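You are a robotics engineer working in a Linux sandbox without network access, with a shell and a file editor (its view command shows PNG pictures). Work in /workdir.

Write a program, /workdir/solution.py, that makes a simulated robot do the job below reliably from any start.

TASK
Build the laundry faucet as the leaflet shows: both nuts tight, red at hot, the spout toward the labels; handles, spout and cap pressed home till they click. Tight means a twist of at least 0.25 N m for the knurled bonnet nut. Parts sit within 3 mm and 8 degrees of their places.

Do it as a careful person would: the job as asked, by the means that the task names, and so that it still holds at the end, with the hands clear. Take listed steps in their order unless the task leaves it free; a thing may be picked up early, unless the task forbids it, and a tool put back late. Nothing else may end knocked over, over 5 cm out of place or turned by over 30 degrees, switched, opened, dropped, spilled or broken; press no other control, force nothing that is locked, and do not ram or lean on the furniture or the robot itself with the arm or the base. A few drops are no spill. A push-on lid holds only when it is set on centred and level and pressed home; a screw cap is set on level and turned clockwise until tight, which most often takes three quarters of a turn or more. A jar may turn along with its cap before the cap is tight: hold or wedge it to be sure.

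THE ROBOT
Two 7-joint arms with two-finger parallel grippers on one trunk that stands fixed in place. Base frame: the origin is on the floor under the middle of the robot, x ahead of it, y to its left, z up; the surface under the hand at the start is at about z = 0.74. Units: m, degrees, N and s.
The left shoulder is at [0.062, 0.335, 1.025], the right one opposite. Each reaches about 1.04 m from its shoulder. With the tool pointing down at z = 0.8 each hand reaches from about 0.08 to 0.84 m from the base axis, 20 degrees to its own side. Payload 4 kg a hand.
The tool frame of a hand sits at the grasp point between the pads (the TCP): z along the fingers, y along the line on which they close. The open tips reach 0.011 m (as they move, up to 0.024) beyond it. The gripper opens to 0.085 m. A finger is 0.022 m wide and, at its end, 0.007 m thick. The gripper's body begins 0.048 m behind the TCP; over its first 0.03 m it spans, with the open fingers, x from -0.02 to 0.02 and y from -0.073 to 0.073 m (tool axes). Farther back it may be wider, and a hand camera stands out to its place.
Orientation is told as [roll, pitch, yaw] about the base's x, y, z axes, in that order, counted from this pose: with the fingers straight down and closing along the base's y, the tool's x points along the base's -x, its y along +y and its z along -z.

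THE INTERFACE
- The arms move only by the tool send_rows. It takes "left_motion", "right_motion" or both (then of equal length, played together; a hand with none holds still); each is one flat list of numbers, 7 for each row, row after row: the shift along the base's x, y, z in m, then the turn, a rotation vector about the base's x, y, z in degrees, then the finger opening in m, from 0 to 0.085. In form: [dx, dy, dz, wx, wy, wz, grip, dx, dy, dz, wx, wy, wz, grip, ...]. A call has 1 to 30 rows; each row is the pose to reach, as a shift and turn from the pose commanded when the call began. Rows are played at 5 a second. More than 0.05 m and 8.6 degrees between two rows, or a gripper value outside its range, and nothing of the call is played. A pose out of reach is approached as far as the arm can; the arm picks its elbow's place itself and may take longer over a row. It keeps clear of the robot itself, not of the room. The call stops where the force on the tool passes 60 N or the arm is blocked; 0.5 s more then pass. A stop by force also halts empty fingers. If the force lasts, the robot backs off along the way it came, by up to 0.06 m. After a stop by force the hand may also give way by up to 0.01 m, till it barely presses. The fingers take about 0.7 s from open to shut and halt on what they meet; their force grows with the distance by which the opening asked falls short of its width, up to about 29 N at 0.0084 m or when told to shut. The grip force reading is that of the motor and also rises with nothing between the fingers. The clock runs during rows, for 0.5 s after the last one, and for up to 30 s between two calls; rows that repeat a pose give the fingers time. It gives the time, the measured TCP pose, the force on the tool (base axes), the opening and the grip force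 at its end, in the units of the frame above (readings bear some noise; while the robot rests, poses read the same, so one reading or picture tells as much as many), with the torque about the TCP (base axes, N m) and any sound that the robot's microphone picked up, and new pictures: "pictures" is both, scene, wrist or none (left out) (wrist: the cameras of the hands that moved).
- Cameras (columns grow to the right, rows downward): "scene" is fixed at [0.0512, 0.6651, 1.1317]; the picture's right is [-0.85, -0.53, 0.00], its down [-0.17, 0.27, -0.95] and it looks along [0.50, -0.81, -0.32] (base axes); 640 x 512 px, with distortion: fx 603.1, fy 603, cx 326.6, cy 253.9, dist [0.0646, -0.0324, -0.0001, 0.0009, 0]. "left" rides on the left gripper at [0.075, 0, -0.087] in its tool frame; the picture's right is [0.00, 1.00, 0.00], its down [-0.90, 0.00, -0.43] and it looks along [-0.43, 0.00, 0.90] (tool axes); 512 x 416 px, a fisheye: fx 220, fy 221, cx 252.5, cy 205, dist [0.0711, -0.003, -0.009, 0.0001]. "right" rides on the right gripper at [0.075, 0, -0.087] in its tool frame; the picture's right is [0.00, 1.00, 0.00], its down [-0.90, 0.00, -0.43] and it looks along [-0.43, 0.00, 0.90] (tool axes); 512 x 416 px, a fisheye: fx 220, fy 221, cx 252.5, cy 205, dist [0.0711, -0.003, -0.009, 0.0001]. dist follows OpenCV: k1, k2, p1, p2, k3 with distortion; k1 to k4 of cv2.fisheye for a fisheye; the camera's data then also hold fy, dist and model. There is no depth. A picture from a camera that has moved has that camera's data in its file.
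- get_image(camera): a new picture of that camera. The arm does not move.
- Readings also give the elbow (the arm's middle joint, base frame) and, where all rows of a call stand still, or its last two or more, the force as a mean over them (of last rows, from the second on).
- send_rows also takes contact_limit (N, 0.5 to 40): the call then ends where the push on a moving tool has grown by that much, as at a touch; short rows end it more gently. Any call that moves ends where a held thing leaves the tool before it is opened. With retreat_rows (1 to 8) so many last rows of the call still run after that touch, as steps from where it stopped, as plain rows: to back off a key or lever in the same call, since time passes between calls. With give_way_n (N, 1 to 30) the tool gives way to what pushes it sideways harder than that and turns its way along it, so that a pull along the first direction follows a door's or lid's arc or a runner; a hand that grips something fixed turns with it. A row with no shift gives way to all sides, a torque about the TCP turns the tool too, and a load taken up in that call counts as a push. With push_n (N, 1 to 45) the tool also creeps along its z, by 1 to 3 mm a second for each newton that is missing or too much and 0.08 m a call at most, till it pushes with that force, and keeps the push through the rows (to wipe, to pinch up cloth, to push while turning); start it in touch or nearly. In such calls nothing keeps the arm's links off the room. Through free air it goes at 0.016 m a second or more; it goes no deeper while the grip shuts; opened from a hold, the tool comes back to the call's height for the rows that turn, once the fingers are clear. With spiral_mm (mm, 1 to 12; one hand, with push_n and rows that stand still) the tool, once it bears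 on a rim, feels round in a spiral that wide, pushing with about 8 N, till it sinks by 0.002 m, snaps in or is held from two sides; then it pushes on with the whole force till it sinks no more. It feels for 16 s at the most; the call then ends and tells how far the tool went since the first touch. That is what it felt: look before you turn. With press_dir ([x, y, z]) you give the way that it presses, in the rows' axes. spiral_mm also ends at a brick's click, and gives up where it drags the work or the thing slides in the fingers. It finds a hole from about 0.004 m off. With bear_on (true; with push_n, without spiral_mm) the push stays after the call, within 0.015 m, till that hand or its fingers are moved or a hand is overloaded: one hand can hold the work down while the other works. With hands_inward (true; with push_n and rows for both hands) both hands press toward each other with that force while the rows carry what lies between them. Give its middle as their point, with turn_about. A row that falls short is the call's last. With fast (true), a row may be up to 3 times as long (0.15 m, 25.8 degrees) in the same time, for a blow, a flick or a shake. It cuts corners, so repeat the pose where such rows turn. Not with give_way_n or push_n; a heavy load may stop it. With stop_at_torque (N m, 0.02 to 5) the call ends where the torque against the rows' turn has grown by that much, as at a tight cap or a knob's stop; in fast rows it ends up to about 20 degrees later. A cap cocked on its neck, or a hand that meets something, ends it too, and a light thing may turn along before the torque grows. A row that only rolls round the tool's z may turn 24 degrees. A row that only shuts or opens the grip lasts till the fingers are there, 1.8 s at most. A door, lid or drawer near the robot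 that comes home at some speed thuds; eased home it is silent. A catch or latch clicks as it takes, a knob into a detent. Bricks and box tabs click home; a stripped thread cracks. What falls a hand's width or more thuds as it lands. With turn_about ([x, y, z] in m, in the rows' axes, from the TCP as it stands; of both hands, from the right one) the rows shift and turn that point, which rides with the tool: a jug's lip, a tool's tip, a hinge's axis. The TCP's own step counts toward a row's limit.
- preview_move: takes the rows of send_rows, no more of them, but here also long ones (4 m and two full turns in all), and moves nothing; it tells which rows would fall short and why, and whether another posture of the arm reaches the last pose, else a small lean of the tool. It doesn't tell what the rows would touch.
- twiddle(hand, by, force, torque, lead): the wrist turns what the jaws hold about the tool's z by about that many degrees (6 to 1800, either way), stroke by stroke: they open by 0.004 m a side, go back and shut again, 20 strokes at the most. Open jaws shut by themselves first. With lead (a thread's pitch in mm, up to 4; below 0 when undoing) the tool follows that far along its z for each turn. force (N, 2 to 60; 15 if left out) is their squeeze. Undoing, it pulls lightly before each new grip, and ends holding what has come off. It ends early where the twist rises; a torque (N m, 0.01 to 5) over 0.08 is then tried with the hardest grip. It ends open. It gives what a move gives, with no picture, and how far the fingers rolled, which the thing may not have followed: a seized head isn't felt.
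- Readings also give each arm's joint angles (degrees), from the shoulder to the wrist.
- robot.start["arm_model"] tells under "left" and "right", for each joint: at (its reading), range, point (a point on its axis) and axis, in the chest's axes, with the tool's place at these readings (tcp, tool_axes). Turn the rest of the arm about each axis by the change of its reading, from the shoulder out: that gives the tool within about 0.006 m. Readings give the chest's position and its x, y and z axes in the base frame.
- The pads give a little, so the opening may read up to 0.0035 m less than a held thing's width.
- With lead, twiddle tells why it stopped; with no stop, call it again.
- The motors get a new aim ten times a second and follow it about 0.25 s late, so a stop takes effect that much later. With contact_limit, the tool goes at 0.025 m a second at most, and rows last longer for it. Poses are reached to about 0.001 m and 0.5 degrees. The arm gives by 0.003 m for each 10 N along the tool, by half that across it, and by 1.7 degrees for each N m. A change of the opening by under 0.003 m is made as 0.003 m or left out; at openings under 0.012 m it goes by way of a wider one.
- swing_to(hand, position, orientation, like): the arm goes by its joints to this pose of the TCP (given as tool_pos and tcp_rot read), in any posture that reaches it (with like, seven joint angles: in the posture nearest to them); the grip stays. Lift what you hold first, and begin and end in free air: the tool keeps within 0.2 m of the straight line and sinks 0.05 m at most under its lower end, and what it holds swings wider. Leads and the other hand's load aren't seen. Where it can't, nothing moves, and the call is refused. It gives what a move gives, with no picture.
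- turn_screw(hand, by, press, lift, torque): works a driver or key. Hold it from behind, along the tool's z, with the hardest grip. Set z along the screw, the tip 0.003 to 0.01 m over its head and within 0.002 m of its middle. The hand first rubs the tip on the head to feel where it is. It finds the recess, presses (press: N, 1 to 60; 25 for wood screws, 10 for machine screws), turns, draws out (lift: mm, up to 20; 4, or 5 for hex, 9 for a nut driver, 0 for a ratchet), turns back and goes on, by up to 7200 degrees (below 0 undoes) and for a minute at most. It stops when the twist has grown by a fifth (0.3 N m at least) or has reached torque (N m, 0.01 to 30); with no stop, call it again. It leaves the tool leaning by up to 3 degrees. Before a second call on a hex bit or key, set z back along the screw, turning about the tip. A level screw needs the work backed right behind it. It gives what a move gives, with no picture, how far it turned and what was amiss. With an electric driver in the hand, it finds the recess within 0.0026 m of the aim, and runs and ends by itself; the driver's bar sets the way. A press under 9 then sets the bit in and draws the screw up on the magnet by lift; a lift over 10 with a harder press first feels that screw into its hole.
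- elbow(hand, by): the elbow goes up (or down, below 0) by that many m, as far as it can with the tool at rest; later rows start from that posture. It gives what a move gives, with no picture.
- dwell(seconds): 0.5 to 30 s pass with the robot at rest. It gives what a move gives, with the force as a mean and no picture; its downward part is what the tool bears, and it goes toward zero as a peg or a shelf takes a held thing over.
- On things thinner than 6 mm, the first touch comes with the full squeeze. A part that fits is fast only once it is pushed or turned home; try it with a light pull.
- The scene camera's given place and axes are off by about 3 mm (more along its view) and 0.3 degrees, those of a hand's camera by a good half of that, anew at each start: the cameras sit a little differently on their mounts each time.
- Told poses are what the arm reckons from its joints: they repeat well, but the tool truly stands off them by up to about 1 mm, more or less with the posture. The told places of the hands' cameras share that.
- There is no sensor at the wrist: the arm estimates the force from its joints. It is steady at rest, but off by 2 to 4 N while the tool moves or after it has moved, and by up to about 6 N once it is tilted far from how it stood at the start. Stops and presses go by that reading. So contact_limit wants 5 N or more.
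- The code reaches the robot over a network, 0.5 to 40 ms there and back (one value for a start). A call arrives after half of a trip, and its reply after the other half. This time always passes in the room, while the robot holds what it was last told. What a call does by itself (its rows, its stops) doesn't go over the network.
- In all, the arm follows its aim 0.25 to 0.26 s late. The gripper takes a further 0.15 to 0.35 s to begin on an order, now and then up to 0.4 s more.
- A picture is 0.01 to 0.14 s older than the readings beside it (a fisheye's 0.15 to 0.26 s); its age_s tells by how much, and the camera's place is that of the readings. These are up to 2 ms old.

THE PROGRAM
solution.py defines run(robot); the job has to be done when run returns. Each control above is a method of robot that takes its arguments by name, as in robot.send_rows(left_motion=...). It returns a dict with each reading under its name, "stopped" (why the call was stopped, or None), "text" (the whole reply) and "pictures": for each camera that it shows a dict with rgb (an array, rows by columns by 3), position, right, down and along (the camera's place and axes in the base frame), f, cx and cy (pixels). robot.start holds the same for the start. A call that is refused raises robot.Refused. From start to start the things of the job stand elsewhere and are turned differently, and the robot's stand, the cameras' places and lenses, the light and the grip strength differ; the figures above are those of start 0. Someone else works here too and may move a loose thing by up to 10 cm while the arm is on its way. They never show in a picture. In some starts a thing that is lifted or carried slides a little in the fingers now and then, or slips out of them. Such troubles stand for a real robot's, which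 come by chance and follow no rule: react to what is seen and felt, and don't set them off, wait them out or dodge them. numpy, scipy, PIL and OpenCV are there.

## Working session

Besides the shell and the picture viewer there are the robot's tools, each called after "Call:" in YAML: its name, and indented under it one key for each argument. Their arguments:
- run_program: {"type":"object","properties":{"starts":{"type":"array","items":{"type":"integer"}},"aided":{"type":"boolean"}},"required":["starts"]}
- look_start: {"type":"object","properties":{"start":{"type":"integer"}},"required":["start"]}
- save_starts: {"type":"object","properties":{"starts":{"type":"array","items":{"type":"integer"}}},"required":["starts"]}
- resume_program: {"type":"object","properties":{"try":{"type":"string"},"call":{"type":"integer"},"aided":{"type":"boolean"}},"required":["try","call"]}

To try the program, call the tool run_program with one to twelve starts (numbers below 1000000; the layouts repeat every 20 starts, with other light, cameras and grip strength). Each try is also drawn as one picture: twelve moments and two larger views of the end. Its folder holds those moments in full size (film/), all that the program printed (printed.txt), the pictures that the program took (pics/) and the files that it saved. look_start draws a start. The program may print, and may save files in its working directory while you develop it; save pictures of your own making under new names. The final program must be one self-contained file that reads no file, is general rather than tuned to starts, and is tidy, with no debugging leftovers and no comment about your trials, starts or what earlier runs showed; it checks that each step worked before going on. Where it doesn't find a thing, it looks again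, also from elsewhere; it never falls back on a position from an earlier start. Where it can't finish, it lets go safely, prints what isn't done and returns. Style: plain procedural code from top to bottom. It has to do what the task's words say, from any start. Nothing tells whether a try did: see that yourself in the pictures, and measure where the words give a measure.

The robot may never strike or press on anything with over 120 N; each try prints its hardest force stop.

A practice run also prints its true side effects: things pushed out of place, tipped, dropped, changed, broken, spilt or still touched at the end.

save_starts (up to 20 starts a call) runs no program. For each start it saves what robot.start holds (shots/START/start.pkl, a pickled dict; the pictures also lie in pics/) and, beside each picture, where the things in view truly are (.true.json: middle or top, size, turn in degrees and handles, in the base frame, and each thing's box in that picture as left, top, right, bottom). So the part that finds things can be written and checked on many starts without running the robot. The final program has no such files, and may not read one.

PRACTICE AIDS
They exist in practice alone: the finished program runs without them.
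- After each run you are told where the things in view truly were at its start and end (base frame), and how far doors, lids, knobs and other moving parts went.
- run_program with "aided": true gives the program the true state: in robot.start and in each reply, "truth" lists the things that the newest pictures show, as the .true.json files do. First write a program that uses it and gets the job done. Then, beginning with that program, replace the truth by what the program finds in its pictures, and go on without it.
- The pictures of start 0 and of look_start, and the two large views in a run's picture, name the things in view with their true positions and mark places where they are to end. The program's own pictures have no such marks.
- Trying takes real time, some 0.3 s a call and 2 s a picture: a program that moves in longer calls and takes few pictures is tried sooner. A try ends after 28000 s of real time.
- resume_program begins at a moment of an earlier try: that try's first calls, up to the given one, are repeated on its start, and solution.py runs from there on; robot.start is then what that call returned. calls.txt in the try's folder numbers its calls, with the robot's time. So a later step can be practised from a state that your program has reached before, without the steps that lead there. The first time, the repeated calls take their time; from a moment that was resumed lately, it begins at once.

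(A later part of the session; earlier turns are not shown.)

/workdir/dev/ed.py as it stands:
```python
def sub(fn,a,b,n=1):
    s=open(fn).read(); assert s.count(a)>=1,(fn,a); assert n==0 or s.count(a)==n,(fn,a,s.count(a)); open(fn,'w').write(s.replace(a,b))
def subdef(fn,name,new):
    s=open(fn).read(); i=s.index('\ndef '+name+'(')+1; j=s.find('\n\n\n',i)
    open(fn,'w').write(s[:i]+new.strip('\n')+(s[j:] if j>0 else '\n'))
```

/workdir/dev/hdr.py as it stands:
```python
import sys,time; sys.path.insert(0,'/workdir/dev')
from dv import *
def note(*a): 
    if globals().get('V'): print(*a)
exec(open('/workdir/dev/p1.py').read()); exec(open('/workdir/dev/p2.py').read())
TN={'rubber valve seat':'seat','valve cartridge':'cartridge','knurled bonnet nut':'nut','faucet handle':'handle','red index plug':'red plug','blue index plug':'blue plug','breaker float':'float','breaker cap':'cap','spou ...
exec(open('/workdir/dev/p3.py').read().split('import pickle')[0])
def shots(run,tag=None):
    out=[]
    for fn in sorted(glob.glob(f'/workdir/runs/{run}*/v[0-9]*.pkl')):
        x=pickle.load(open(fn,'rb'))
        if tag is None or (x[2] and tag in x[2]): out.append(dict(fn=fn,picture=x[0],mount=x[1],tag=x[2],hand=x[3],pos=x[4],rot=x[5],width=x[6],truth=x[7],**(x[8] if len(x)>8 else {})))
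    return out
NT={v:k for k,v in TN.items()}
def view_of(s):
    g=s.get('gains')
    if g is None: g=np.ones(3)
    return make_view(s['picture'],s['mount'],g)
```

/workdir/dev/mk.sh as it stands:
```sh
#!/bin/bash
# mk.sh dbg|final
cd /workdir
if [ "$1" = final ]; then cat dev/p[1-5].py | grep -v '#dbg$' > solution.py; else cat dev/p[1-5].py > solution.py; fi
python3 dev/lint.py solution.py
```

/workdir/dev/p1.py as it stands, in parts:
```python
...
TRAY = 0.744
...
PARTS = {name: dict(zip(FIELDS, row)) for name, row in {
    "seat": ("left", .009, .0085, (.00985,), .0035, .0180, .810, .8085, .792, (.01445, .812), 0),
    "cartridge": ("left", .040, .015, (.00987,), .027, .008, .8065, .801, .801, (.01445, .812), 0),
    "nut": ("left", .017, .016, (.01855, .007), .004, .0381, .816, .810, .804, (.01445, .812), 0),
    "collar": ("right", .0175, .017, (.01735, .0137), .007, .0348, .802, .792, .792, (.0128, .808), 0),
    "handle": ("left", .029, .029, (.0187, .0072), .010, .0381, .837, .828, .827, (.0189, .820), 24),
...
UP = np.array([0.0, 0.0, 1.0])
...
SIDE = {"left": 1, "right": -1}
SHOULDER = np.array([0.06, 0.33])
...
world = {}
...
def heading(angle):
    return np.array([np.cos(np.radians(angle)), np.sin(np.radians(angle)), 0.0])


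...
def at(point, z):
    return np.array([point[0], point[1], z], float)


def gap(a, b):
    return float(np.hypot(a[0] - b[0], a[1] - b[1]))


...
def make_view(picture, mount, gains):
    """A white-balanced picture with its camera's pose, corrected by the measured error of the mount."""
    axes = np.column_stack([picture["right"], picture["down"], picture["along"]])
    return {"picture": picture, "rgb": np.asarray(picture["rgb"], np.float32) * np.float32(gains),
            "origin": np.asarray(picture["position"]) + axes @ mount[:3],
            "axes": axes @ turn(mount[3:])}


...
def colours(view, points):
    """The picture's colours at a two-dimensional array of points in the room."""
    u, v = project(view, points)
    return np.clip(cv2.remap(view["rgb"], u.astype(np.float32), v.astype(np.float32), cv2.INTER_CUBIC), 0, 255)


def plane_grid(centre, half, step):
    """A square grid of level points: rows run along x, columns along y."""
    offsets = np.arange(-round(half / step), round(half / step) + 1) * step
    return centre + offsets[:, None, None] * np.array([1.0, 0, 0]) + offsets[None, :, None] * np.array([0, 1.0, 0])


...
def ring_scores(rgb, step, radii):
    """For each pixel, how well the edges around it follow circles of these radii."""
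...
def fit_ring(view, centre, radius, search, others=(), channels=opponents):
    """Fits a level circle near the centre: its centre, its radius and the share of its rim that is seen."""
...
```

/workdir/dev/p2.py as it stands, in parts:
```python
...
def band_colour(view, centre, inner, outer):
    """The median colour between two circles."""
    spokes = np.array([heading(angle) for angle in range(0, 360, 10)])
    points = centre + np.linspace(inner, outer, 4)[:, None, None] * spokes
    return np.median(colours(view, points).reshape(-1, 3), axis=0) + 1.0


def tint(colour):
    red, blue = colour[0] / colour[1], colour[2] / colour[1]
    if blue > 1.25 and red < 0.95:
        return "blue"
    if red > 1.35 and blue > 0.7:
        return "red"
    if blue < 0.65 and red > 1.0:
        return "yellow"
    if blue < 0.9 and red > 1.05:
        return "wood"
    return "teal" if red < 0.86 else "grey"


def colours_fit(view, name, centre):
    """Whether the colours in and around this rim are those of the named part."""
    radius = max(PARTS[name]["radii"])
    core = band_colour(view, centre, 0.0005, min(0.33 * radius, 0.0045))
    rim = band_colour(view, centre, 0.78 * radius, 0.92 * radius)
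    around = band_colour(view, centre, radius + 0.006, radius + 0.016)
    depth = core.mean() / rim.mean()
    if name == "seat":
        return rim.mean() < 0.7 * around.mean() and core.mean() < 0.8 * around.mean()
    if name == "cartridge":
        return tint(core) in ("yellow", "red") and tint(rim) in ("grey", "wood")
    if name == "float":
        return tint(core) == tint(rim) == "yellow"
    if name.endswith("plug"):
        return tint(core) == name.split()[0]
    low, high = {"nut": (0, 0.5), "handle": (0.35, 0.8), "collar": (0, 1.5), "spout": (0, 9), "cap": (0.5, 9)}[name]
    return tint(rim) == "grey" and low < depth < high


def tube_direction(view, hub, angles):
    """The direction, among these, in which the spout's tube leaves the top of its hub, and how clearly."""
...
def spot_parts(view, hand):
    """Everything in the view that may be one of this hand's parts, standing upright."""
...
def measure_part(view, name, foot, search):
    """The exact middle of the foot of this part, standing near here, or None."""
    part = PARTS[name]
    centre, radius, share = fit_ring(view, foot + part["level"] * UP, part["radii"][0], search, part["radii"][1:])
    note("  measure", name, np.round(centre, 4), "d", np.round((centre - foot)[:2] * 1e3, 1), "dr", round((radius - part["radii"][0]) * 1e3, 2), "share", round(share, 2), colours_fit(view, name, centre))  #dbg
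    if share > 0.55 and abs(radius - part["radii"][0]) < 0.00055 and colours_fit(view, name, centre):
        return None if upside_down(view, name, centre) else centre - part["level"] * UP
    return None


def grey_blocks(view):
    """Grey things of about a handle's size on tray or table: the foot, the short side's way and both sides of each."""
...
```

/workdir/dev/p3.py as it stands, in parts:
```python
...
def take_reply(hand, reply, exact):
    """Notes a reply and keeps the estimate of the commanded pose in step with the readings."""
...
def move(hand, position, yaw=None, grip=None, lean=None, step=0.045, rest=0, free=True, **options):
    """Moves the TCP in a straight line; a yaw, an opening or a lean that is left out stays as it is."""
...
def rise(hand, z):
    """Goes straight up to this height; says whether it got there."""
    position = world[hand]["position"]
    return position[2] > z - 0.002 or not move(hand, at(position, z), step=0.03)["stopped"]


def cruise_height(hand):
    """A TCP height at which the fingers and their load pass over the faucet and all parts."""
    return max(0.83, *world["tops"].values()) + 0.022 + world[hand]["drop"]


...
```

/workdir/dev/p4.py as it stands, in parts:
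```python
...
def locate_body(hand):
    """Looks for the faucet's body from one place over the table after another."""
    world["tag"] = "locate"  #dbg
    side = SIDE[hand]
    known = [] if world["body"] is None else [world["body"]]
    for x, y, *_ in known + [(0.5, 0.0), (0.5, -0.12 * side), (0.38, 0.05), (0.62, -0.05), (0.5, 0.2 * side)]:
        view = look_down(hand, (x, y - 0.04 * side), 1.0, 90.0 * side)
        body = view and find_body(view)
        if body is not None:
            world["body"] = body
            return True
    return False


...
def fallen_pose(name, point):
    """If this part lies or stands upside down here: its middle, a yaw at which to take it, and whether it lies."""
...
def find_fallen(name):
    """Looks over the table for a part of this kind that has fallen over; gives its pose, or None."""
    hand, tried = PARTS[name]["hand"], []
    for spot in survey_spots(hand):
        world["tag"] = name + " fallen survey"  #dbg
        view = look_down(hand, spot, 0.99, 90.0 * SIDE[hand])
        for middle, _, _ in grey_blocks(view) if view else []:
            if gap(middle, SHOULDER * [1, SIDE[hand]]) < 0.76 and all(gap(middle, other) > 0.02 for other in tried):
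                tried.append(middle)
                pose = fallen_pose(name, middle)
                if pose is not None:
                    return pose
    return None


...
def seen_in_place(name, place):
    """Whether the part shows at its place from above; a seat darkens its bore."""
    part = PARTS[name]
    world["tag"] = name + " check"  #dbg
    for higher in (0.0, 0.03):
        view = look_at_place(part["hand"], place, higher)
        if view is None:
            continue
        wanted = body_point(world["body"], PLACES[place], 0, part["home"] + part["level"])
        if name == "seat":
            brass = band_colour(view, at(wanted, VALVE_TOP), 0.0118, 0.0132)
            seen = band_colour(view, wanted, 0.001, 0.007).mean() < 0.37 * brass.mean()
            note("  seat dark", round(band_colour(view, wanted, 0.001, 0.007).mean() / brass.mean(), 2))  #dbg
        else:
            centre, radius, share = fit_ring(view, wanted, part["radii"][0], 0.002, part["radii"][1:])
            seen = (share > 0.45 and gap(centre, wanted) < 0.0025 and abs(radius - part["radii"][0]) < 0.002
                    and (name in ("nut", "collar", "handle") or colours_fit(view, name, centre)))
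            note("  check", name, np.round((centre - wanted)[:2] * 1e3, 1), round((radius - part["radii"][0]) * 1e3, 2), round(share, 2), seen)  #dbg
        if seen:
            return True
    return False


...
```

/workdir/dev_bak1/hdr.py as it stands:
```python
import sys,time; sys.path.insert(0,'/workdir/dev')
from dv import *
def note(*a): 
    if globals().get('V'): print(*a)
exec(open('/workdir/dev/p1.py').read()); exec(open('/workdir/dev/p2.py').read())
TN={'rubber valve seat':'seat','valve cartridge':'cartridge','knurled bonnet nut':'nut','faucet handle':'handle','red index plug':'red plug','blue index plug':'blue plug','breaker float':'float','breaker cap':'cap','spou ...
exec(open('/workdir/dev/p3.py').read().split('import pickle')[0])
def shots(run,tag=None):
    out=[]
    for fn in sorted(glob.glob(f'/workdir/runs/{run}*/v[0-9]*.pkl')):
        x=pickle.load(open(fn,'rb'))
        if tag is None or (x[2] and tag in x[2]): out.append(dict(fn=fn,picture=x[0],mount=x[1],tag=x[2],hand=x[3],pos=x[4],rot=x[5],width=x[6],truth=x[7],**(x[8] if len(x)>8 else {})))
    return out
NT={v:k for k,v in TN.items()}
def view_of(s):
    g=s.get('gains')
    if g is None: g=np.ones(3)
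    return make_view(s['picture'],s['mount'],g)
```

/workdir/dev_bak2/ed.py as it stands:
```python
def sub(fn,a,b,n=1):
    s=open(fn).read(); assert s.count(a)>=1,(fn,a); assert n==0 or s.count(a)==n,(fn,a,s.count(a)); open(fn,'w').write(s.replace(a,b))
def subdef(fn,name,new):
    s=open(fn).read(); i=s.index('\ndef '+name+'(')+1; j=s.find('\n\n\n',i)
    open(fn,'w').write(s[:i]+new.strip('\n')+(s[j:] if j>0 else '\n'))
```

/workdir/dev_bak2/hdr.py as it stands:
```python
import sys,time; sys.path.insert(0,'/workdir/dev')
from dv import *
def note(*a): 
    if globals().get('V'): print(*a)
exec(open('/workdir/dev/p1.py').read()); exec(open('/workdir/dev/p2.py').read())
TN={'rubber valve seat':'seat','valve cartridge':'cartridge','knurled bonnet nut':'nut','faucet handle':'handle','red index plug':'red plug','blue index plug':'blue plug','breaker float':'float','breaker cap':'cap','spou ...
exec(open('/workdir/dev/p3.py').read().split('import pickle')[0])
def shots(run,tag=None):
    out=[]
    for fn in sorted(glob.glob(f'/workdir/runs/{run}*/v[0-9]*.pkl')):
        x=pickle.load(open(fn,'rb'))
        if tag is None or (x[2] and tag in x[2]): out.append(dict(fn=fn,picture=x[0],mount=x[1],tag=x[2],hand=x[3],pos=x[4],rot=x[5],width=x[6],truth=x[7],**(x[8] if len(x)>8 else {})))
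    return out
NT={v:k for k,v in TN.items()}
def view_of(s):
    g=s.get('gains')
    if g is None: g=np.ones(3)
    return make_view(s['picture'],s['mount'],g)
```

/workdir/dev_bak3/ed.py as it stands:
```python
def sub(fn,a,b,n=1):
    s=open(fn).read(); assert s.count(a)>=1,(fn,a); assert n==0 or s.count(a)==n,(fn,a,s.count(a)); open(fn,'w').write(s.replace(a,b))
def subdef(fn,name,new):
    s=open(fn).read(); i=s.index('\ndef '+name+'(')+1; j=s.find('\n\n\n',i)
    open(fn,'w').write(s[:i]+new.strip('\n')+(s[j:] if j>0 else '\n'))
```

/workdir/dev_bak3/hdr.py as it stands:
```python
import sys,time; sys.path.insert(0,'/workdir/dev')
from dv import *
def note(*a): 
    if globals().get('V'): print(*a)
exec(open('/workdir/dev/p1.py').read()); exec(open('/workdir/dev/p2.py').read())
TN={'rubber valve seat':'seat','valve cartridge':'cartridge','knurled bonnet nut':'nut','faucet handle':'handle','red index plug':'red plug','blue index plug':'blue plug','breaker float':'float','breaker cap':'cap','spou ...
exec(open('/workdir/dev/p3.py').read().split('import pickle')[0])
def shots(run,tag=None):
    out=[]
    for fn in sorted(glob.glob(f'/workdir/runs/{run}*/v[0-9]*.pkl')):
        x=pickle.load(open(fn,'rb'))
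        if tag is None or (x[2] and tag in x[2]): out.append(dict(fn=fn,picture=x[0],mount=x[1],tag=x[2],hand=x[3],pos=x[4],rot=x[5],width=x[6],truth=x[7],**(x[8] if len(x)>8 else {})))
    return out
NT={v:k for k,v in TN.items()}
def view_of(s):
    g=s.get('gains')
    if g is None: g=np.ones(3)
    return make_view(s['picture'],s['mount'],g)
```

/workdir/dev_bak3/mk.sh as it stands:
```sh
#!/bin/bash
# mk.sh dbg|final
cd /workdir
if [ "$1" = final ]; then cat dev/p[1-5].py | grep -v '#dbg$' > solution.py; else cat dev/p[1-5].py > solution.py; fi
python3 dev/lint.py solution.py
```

```bash
cd /workdir && python3 - <<'E'
exec(open('dev/ed.py').read())
subdef('dev/p2.py','tint','''
def tint(colour):
    red, blue = colour[0] / colour[1], colour[2] / colour[1]
    if blue > 1.2 and red < 0.95:
        return "blue"
    if red > 1.15 and blue > 0.7 and red + blue > 2.12:
        return "red"
    if blue < 0.68 and red > 0.95:
        return "yellow"
    if blue < 0.9 and red > 1.02:
        return "wood"
    return "teal" if red < 0.89 else "grey"
''')
subdef('dev/p2.py','colours_fit','''
def colours_fit(view, name, centre):
    """Whether the colours in and around this rim are those of the named part."""
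    radius = max(PARTS[name]["radii"])
    core = band_colour(view, centre, 0.0005, min(0.33 * radius, 0.0045))
    rim = band_colour(view, centre, 0.78 * radius, 0.92 * radius)
    around = band_colour(view, centre, radius + 0.006, radius + 0.016)
    if name == "seat":
        return rim.mean() < 0.7 * around.mean() and core.mean() < 0.8 * around.mean()
    if name == "cartridge":
        return tint(core) in ("yellow", "red") and tint(rim) in ("grey", "wood")
    if name == "float":
        return tint(core) == "yellow" and tint(rim) in ("yellow", "wood")
    if name.endswith("plug"):
        return name.split()[0] in (tint(core), tint(rim))
    return tint(rim) == "grey"
''')
sub('dev/p2.py','if share > 0.55 and abs(radius - part["radii"][0]) < 0.00055 and','if share > 0.48 and abs(radius - part["radii"][0]) < 0.0008 and')
sub('dev/p4.py','< 0.37 * brass.mean()','< 0.39 * brass.mean()')
sub('dev/p4.py','''        for middle, _, _ in grey_blocks(view) if view else []:
            if gap(middle, SHOULDER * [1, SIDE[hand]]) < 0.76 and all(gap(middle, other) > 0.02 for other in tried):
                tried.append(middle)
                pose = fallen_pose(name, middle)
''','''        for foot, _, _ in grey_blocks(view) if view else []:
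            in_reach = gap(foot, SHOULDER * [1, SIDE[hand]]) < 0.76 and SIDE[hand] * (foot[1] - world["body"][1]) > -0.13
            if in_reach and all(gap(foot, other) > 0.02 for other in tried):
                tried.append(foot)
                pose = fallen_pose(name, foot)
''')
sub('dev/p3.py','''    side = SIDE[hand]
    rise(hand, cruise_height(hand) + 0.06)
    reply = world["robot"].swing_to(hand=hand, position=[0.40, 0.34 * side, 1.03], orientation=[0, 0, 90 * side],
                                    like=[0, 15, 0, 100, 0, 65, 90])
    world[hand].update(yaw=90.0 * side, lean=0.0)
    take_reply(hand, reply, False)
''','''    robot, home, yaw = world["robot"], [0.40, 0.34 * SIDE[hand], 1.03], 90.0 * SIDE[hand]
    rise(hand, cruise_height(hand) + 0.06)
    try:
        reply = robot.swing_to(hand=hand, position=home, orientation=[0, 0, yaw], like=[0, 15, 0, 100, 0, 65, 90])
    except robot.Refused:
        move(hand, np.array(home), yaw, lean=0.0)
        return
    world[hand].update(yaw=yaw, lean=0.0)
    take_reply(hand, reply, False)
''')
E
cat > dev/t_z5.py <<'E'
exec(open('/workdir/dev/hdr.py').read())
from multiprocessing import Pool
import collections
def foot_of(t):
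    c=np.array(t['centre'],float)
    if t['name']=='swing spout': c=c[:2]+0.0618*heading(t['yaw']+90)[:2]
    return at(c,TRAY)
def job(a):
    s,gain=a
    world.update(body=s['body'],tops=s['tops'],done=s['done'])
    pic=dict(s['picture']); pic['rgb']=np.clip(np.asarray(pic['rgb'],np.float32)*gain,0,255).astype(np.uint8)
    v=make_view(pic,s['mount'],s['gains']); out=[]
    T=[(TN[t['name']],foot_of(t)) for t in s['truth'] if t['name'] in TN and t['tilt']<3 and t['centre'][2]<0.79]
    if s['tag'].endswith('close'):
        for n,f in T:
            if gap(f,v['origin'])<0.012:
                for m in PARTS:
                    if PARTS[m]['hand']==s['hand']:
                        ok=measure_part(v,m,f,0.009) is not None
                        if m==n: out.append(('close',n,gain,ok,s['fn'][14:]))
                        elif ok: out.append(('CONFUSED',n+' as '+m,gain,True,s['fn'][14:]))
    else:
        F=spot_parts(v,s['hand'])
        for n,f in T:
            if PARTS[n]['hand']==s['hand'] and gap(f,v['origin'])<0.14: out.append(('survey',n,gain,any(i['name']==n and gap(i['foot'],f)<0.008 for i in F),s['fn'][14:]))
        for i in F:
            if not any(n==i['name'] and gap(i['foot'],f)<0.012 for n,f in T):
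                near=[n for n,f in T if gap(i['foot'],f)<0.03]
                out.append(('false',i['name']+' on '+(near[0] if near else '?'),gain,True,s['fn'][14:]+' %.2f'%i['score']))
    return out
if __name__=='__main__':
    S=[s for r in ('015','017','031') for s in shots(r) if s['tag'] and s['truth'] and s.get('gains') is not None and s['tag'].split()[-1] in('close','survey') and 'fallen' not in s['tag']]
    with Pool(8) as p: R=sum(p.map(job,[(s,g) for s in S for g in (0.6,1.0,1.45)],chunksize=8),[])
    C=collections.defaultdict(list)
    for k,n,g,ok,fn in R: C[k,n].append((g,ok,fn))
    for (k,n),x in sorted(C.items()):
        print(k,n,' '.join('%g:%d/%d'%(g,sum(o for gg,o,_ in x if gg==g),sum(gg==g for gg,_,_ in x)) for g in (0.6,1.0,1.45)),[f for g,o,f in x if (not o and k=='close') or k in('CONFUSED','false')][:2])
E
time python3 dev/t_z5.py
```

```text
CONFUSED collar as cap 0.6:24/24 1:22/22 1.45:25/25 ['015_start102/v055.pkl', '015_start102/v055.pkl']
CONFUSED nut as handle 0.6:8/8 1:6/6 1.45:1/1 ['015_start109/v039.pkl', '015_start109/v039.pkl']
CONFUSED spout as cap 0.6:4/4 1:5/5 1.45:5/5 ['015_start111/v097.pkl', '015_start117/v089.pkl']
CONFUSED spout as collar 0.6:6/6 1:8/8 1.45:8/8 ['015_start111/v097.pkl', '015_start111/v097.pkl']
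close blue plug 0.6:33/33 1:33/33 1.45:33/33 []
close cap 0.6:32/32 1:32/32 1.45:32/32 []
close cartridge 0.6:72/72 1:72/72 1.45:69/72 ['031_start617/v035.pkl', '031_start700/v028.pkl']
close collar 0.6:36/36 1:36/36 1.45:36/36 []
close float 0.6:33/33 1:33/33 1.45:33/33 []
close handle 0.6:87/87 1:87/87 1.45:86/87 ['031_start617/v073.pkl']
close nut 0.6:77/77 1:77/77 1.45:77/77 []
close red plug 0.6:33/33 1:33/33 1.45:33/33 []
close seat 0.6:78/78 1:78/78 1.45:78/78 []
close spout 0.6:35/35 1:35/35 1.45:35/35 []
false blue plug on ? 0.6:2/2 1:5/5 1.45:9/9 ['015_start111/v082.pkl 0.43', '015_start112/v076.pkl 0.44']
false cap on ? 0.6:36/36 1:47/47 1.45:50/50 ['015_start102/v054.pkl 0.64', '015_start102/v054.pkl 0.65']
false cap on collar 0.6:34/34 1:34/34 1.45:35/35 ['015_start102/v054.pkl 0.94', '015_start102/v054.pkl 0.97']
false cap on red plug 0.6:1/1 1:1/1 1.45:1/1 ['017_start162/v074.pkl 0.68', '017_start162/v074.pkl 0.71']
false cap on spout 0.6:23/23 1:23/23 1.45:23/23 ['015_start102/v054.pkl 0.75', '015_start102/v054.pkl 0.80']
false collar on ? 0.6:14/14 1:33/33 1.45:35/35 ['015_start108/v061.pkl 0.64', '015_start108/v061.pkl 0.68']
false collar on cap 0.6:16/16 1:27/27 1.45:32/32 ['015_start108/v061.pkl 0.63', '015_start108/v061.pkl 0.65']
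false collar on spout 0.6:8/8 1:10/10 1.45:10/10 ['015_start102/v054.pkl 0.62', '015_start102/v054.pkl 0.66']
false float on ? 0.6:10/10 1:13/13 1.45:14/14 ['015_start102/v075.pkl 0.77', '015_start102/v075.pkl 0.81']
false handle on ? 0.6:0/0 1:0/0 1.45:1/1 ['015_start108/v076.pkl 0.43']
false handle on nut 0.6:93/93 1:93/93 1.45:93/93 ['015_start102/v011.pkl 0.94', '015_start102/v011.pkl 0.81']
false nut on handle 0.6:94/94 1:94/94 1.45:72/72 ['015_start102/v011.pkl 0.82', '015_start102/v011.pkl 0.84']
false red plug on ? 0.6:11/11 1:16/16 1.45:16/16 ['015_start102/v075.pkl 0.49', '015_start102/v075.pkl 0.44']
false spout on ? 0.6:2/2 1:2/2 1.45:4/4 ['015_start109/v053.pkl 0.76', '015_start109/v053.pkl 0.79']
false spout on cap 0.6:0/0 1:0/0 1.45:1/1 ['031_start662/v074.pkl 0.62']
survey blue plug 0.6:40/40 1:40/40 1.45:40/40 []
survey cap 0.6:50/50 1:50/50 1.45:50/50 []
survey cartridge 0.6:84/84 1:84/84 1.45:84/84 []
survey collar 0.6:18/18 1:18/18 1.45:18/18 []
survey float 0.6:53/53 1:53/53 1.45:53/53 []
survey handle 0.6:107/107 1:107/107 1.45:93/107 []
survey nut 0.6:87/87 1:87/87 1.45:87/87 []
survey red plug 0.6:40/40 1:40/40 1.45:37/40 []
survey seat 0.6:68/68 1:68/68 1.45:68/68 []
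survey spout 0.6:37/37 1:37/37 1.45:37/37 []
real	3m23.350s
user	6m26.017s
sys	0m8.599s
```

```bash
cd /workdir && python3 - <<'E'
exec(open('dev/ed.py').read())
sub('dev/p2.py','''        return tint(core) in ("yellow", "red") and tint(rim) in ("grey", "wood")''','''        return core[2] / core[1] < 0.85 * rim[2] / rim[1] and tint(rim) in ("grey", "wood")''')
E
cat > dev/t_z6.py <<'E'
exec(open('/workdir/dev/hdr.py').read())
from multiprocessing import Pool
import collections
def foot_of(t):
    c=np.array(t['centre'],float)
    if t['name']=='swing spout': c=c[:2]+0.0618*heading(t['yaw']+90)[:2]
    return at(c,TRAY)
def ring_at(view,centre,radius): return ring_scores(colours(view, plane_grid(centre, 0.02, 0.0004)), 0.0004, (radius,))[48:53, 48:53].max()
def job(a):
    s,gain=a
    world.update(body=s['body'],tops=s['tops'],done=s['done'])
    pic=dict(s['picture']); pic['rgb']=np.clip(np.asarray(pic['rgb'],np.float32)*gain,0,255).astype(np.uint8)
    v=make_view(pic,s['mount'],s['gains']); out=[]
    T=[(TN[t['name']],foot_of(t)) for t in s['truth'] if t['name'] in TN and t['tilt']<3 and t['centre'][2]<0.79]
    for n,f in T:
        if gap(f,v['origin'])<0.012:
            for m in PARTS:
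                if PARTS[m]['hand']==s['hand']:
                    r=measure_part(v,m,f,0.009)
                    if r is not None: out.append((n,m,gain,[round(float(ring_at(v,r+PARTS[m]['level']*UP,x)),2) for x in PARTS[m]['radii']]))
    return out
if __name__=='__main__':
    S=[s for r in ('014','015','016','017','031') for s in shots(r,'close') if s['truth'] and s.get('gains') is not None]
    with Pool(8) as p: R=sum(p.map(job,[(s,g) for s in S for g in (1.0,1.45)],chunksize=8),[])
    C=collections.defaultdict(list)
    for n,m,g,x in R: C[n,m,g].append(x)
    for k,x in sorted(C.items()): x=np.array(x); print(k,len(x),x.min(0),x.max(0))
E
time python3 dev/t_z6.py
```

```text
('blue plug', 'blue plug', 1.0) 55 [0.92] [0.96]
('blue plug', 'blue plug', 1.45) 55 [0.93] [0.96]
('cap', 'cap', 1.0) 47 [0.83] [0.91]
('cap', 'cap', 1.45) 47 [0.84] [0.92]
('cartridge', 'cartridge', 1.0) 120 [0.82] [0.93]
('cartridge', 'cartridge', 1.45) 120 [0.61] [0.93]
('collar', 'cap', 1.0) 38 [0.7] [0.77]
('collar', 'cap', 1.45) 41 [0.71] [0.78]
('collar', 'collar', 1.0) 60 [0.77 0.72] [0.85 0.84]
('collar', 'collar', 1.45) 60 [0.79 0.73] [0.86 0.85]
('collar', 'spout', 1.0) 1 [0.68 0.62] [0.68 0.62]
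('collar', 'spout', 1.45) 1 [0.69 0.63] [0.69 0.63]
('float', 'float', 1.0) 48 [0.97] [0.99]
('float', 'float', 1.45) 47 [0.94] [0.98]
('handle', 'handle', 1.0) 146 [0.76 0.7 ] [0.88 0.93]
('handle', 'handle', 1.45) 145 [0.52 0.33] [0.88 0.93]
('nut', 'handle', 1.0) 7 [0.67 0.51] [0.72 0.59]
('nut', 'handle', 1.45) 1 [0.73 0.53] [0.73 0.53]
('nut', 'nut', 1.0) 132 [0.74 0.74] [0.86 0.88]
('nut', 'nut', 1.45) 132 [0.75 0.75] [0.87 0.89]
('red plug', 'red plug', 1.0) 55 [0.98] [0.99]
('red plug', 'red plug', 1.45) 55 [0.98] [0.99]
('seat', 'seat', 1.0) 132 [0.82] [0.93]
('seat', 'seat', 1.45) 132 [0.84] [0.94]
('spout', 'cap', 1.0) 11 [0.61] [0.64]
('spout', 'cap', 1.45) 9 [0.62] [0.67]
('spout', 'collar', 1.0) 14 [0.48 0.49] [0.63 0.62]
('spout', 'collar', 1.45) 15 [0.5 0.5] [0.64 0.63]
('spout', 'spout', 1.0) 57 [0.9  0.58] [0.96 0.79]
('spout', 'spout', 1.45) 57 [0.9 0.6] [0.96 0.8 ]
real	1m20.336s
user	2m18.302s
sys	0m9.408s
```

```bash
cd /workdir && cat > dev/t_z7.py <<'E'
exec(open('/workdir/dev/hdr.py').read())
from multiprocessing import Pool
import collections
def foot_of(t):
    c=np.array(t['centre'],float)
    if t['name']=='swing spout': c=c[:2]+0.0618*heading(t['yaw']+90)[:2]
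    return at(c,TRAY)
def job(s):
    world.update(body=s['body'],tops=s['tops'],done=s['done']); v=view_of(s); out=[]
    for n,f in [(TN[t['name']],foot_of(t)) for t in s['truth'] if t['name'] in ('swing spout','spout collar','breaker cap') and t['centre'][2]<0.79]:
        if gap(f,v['origin'])<0.012:
            part=PARTS['collar']; c,r,sh=fit_ring(v,f+part['level']*UP,part['radii'][0],.009,part['radii'][1:]); R=.01735
            core=band_colour(v,c,0.0005,0.0045); rim=band_colour(v,c,.78*R,.92*R); ar=band_colour(v,c,R+.006,R+.016); mid=band_colour(v,c,.008,.011)
            out.append((n,[(r-R)*1e3,sh,core.mean()/rim.mean(),core.mean()/ar.mean(),core[0]/core[1],mid.mean()/ar.mean(),tube_direction(v,f+.084*UP,np.arange(0,360,2))[1],v['origin'][2]]))
    return out
if __name__=='__main__':
    S=[s for r in ('014','015','016','017','031') for s in shots(r,'close') if s['truth'] and s.get('gains') is not None and s['hand']=='right']
    with Pool(8) as p: R=sum(p.map(job,S,chunksize=8),[])
    for n in('collar','spout','cap'):
        x=np.array([r[1] for r in R if r[0]==n]); print(n,len(x),'dr sh c/r c/a red mid/a clar z'); print(np.round(np.percentile(x,[0,10,50,90,100],axis=0),2))
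E
python3 dev/t_z7.py
```

```text
collar 60 dr sh c/r c/a red mid/a clar z
[[-0.25  0.64  0.5   0.55  0.73  0.21  0.02  0.94]
 [-0.11  0.73  0.55  0.58  0.76  0.26  0.02  0.94]
 [ 0.01  0.81  0.6   0.62  0.79  0.31  0.02  0.95]
 [ 0.13  0.86  0.65  0.65  0.82  0.36  0.21  0.95]
 [ 0.25  0.9   0.71  0.66  0.85  0.4   0.36  0.95]]
spout 58 dr sh c/r c/a red mid/a clar z
[[-0.6   0.21  0.18  0.16  0.94  0.12  0.22  0.94]
 [-0.4   0.39  0.2   0.18  0.98  0.17  0.28  0.94]
 [-0.13  0.46  0.31  0.27  1.03  0.32  0.33  0.95]
 [ 1.11  0.69  0.4   0.33  1.06  0.39  0.39  0.95]
 [ 1.33  0.72  1.21  1.2   1.13  1.28  0.46  0.95]]
cap 47 dr sh c/r c/a red mid/a clar z
[[-1.65  0.34  0.69  0.96  0.98  1.44  0.01  0.94]
 [-1.6   0.4   0.74  1.08  0.99  1.49  0.02  0.94]
 [-1.52  0.83  0.79  1.13  1.01  1.52  0.02  0.95]
 [-0.95  0.9   0.85  1.21  1.04  1.57  0.08  0.95]
 [-0.38  0.96  0.92  1.28  1.06  1.68  0.1   0.95]]
```

```bash
cd /workdir && python3 - <<'E'
exec(open('dev/ed.py').read())
sub('dev/p2.py','''    return tint(rim) == "grey"
''','''    ground_shows = tint(core) == tint(around) or 0.42 < core.mean() / around.mean() < 0.95
    return tint(rim) == "grey" and (ground_shows or name != "collar")
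''')
sub('dev/t_z5.py',"for r in ('015','017','031')","for r in ('014','016','017','031')")
E
time python3 dev/t_z5.py
```

```text
CONFUSED collar as cap 0.6:30/30 1:30/30 1.45:32/32 ['014_start100/v050.pkl', '014_start103/v054.pkl']
CONFUSED collar as spout 0.6:1/1 1:1/1 1.45:1/1 ['016_start156/v064.pkl', '016_start156/v064.pkl']
CONFUSED nut as handle 0.6:11/11 1:6/6 1.45:1/1 ['014_start101/v042.pkl', '014_start101/v042.pkl']
CONFUSED spout as cap 0.6:10/10 1:10/10 1.45:8/8 ['014_start107/v088.pkl', '014_start107/v088.pkl']
close blue plug 0.6:43/43 1:43/43 1.45:43/43 []
close cap 0.6:36/36 1:36/36 1.45:36/36 []
close cartridge 0.6:96/96 1:96/96 1.45:96/96 []
close collar 0.6:48/48 1:48/48 1.45:48/48 []
close float 0.6:37/37 1:37/37 1.45:36/37 ['014_start100/v090.pkl']
close handle 0.6:116/116 1:116/116 1.45:115/116 ['031_start617/v073.pkl']
close nut 0.6:108/108 1:108/108 1.45:108/108 []
close red plug 0.6:43/43 1:43/43 1.45:43/43 []
close seat 0.6:104/104 1:104/104 1.45:104/104 []
close spout 0.6:45/45 1:45/45 1.45:45/45 []
false blue plug on ? 0.6:3/3 1:11/11 1.45:17/17 ['014_start101/v074.pkl 0.45', '014_start101/v074.pkl 0.42']
false cap on ? 0.6:46/46 1:59/59 1.45:63/63 ['014_start101/v054.pkl 0.67', '014_start101/v054.pkl 0.71']
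false cap on collar 0.6:47/47 1:47/47 1.45:46/46 ['014_start100/v049.pkl 0.85', '014_start100/v049.pkl 0.89']
false cap on red plug 0.6:2/2 1:2/2 1.45:2/2 ['016_start156/v063.pkl 0.63', '016_start156/v063.pkl 0.66']
false cap on spout 0.6:42/42 1:42/42 1.45:42/42 ['014_start100/v049.pkl 0.72', '014_start100/v049.pkl 0.77']
false collar on ? 0.6:7/7 1:12/12 1.45:11/11 ['014_start106/v050.pkl 0.64', '014_start106/v050.pkl 0.67']
false collar on spout 0.6:7/7 1:10/10 1.45:12/12 ['014_start104/v049.pkl 0.62', '014_start104/v049.pkl 0.66']
false float on ? 0.6:15/15 1:18/18 1.45:22/22 ['014_start100/v049.pkl 0.67', '014_start100/v049.pkl 0.70']
false handle on collar 0.6:0/0 1:1/1 1.45:2/2 ['014_start102/v063.pkl 0.64', '014_start102/v063.pkl 0.68']
false handle on nut 0.6:137/137 1:137/137 1.45:137/137 ['014_start100/v010.pkl 0.82', '014_start100/v010.pkl 0.81']
false nut on collar 0.6:0/0 1:2/2 1.45:2/2 ['014_start102/v063.pkl 0.65', '014_start102/v063.pkl 0.68']
false nut on handle 0.6:159/159 1:159/159 1.45:118/118 ['014_start100/v010.pkl 0.78', '014_start100/v010.pkl 0.77']
false red plug on ? 0.6:16/16 1:22/22 1.45:24/24 ['014_start101/v074.pkl 0.46', '014_start101/v074.pkl 0.47']
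false spout on ? 0.6:7/7 1:16/16 1.45:17/17 ['014_start106/v050.pkl 0.44', '014_start106/v050.pkl 0.43']
false spout on cap 0.6:0/0 1:0/0 1.45:1/1 ['031_start662/v074.pkl 0.62']
survey blue plug 0.6:56/56 1:56/56 1.45:56/56 []
survey cap 0.6:74/74 1:74/74 1.45:74/74 []
survey cartridge 0.6:112/112 1:112/112 1.45:112/112 []
survey collar 0.6:31/31 1:31/31 1.45:31/31 []
survey float 0.6:78/78 1:78/78 1.45:77/78 []
survey handle 0.6:151/151 1:151/151 1.45:132/151 []
survey nut 0.6:129/129 1:129/129 1.45:129/129 []
survey red plug 0.6:54/54 1:54/54 1.45:49/54 []
survey seat 0.6:89/89 1:89/89 1.45:89/89 []
survey spout 0.6:56/56 1:56/56 1.45:56/56 []
real	5m25.750s
user	10m8.302s
sys	0m16.410s
```

```bash
cd /workdir && dev/mk.sh dbg
```

```text
unused top: []
run UNDEFINED {'resumed'}
1231 lines; long: [855]
```

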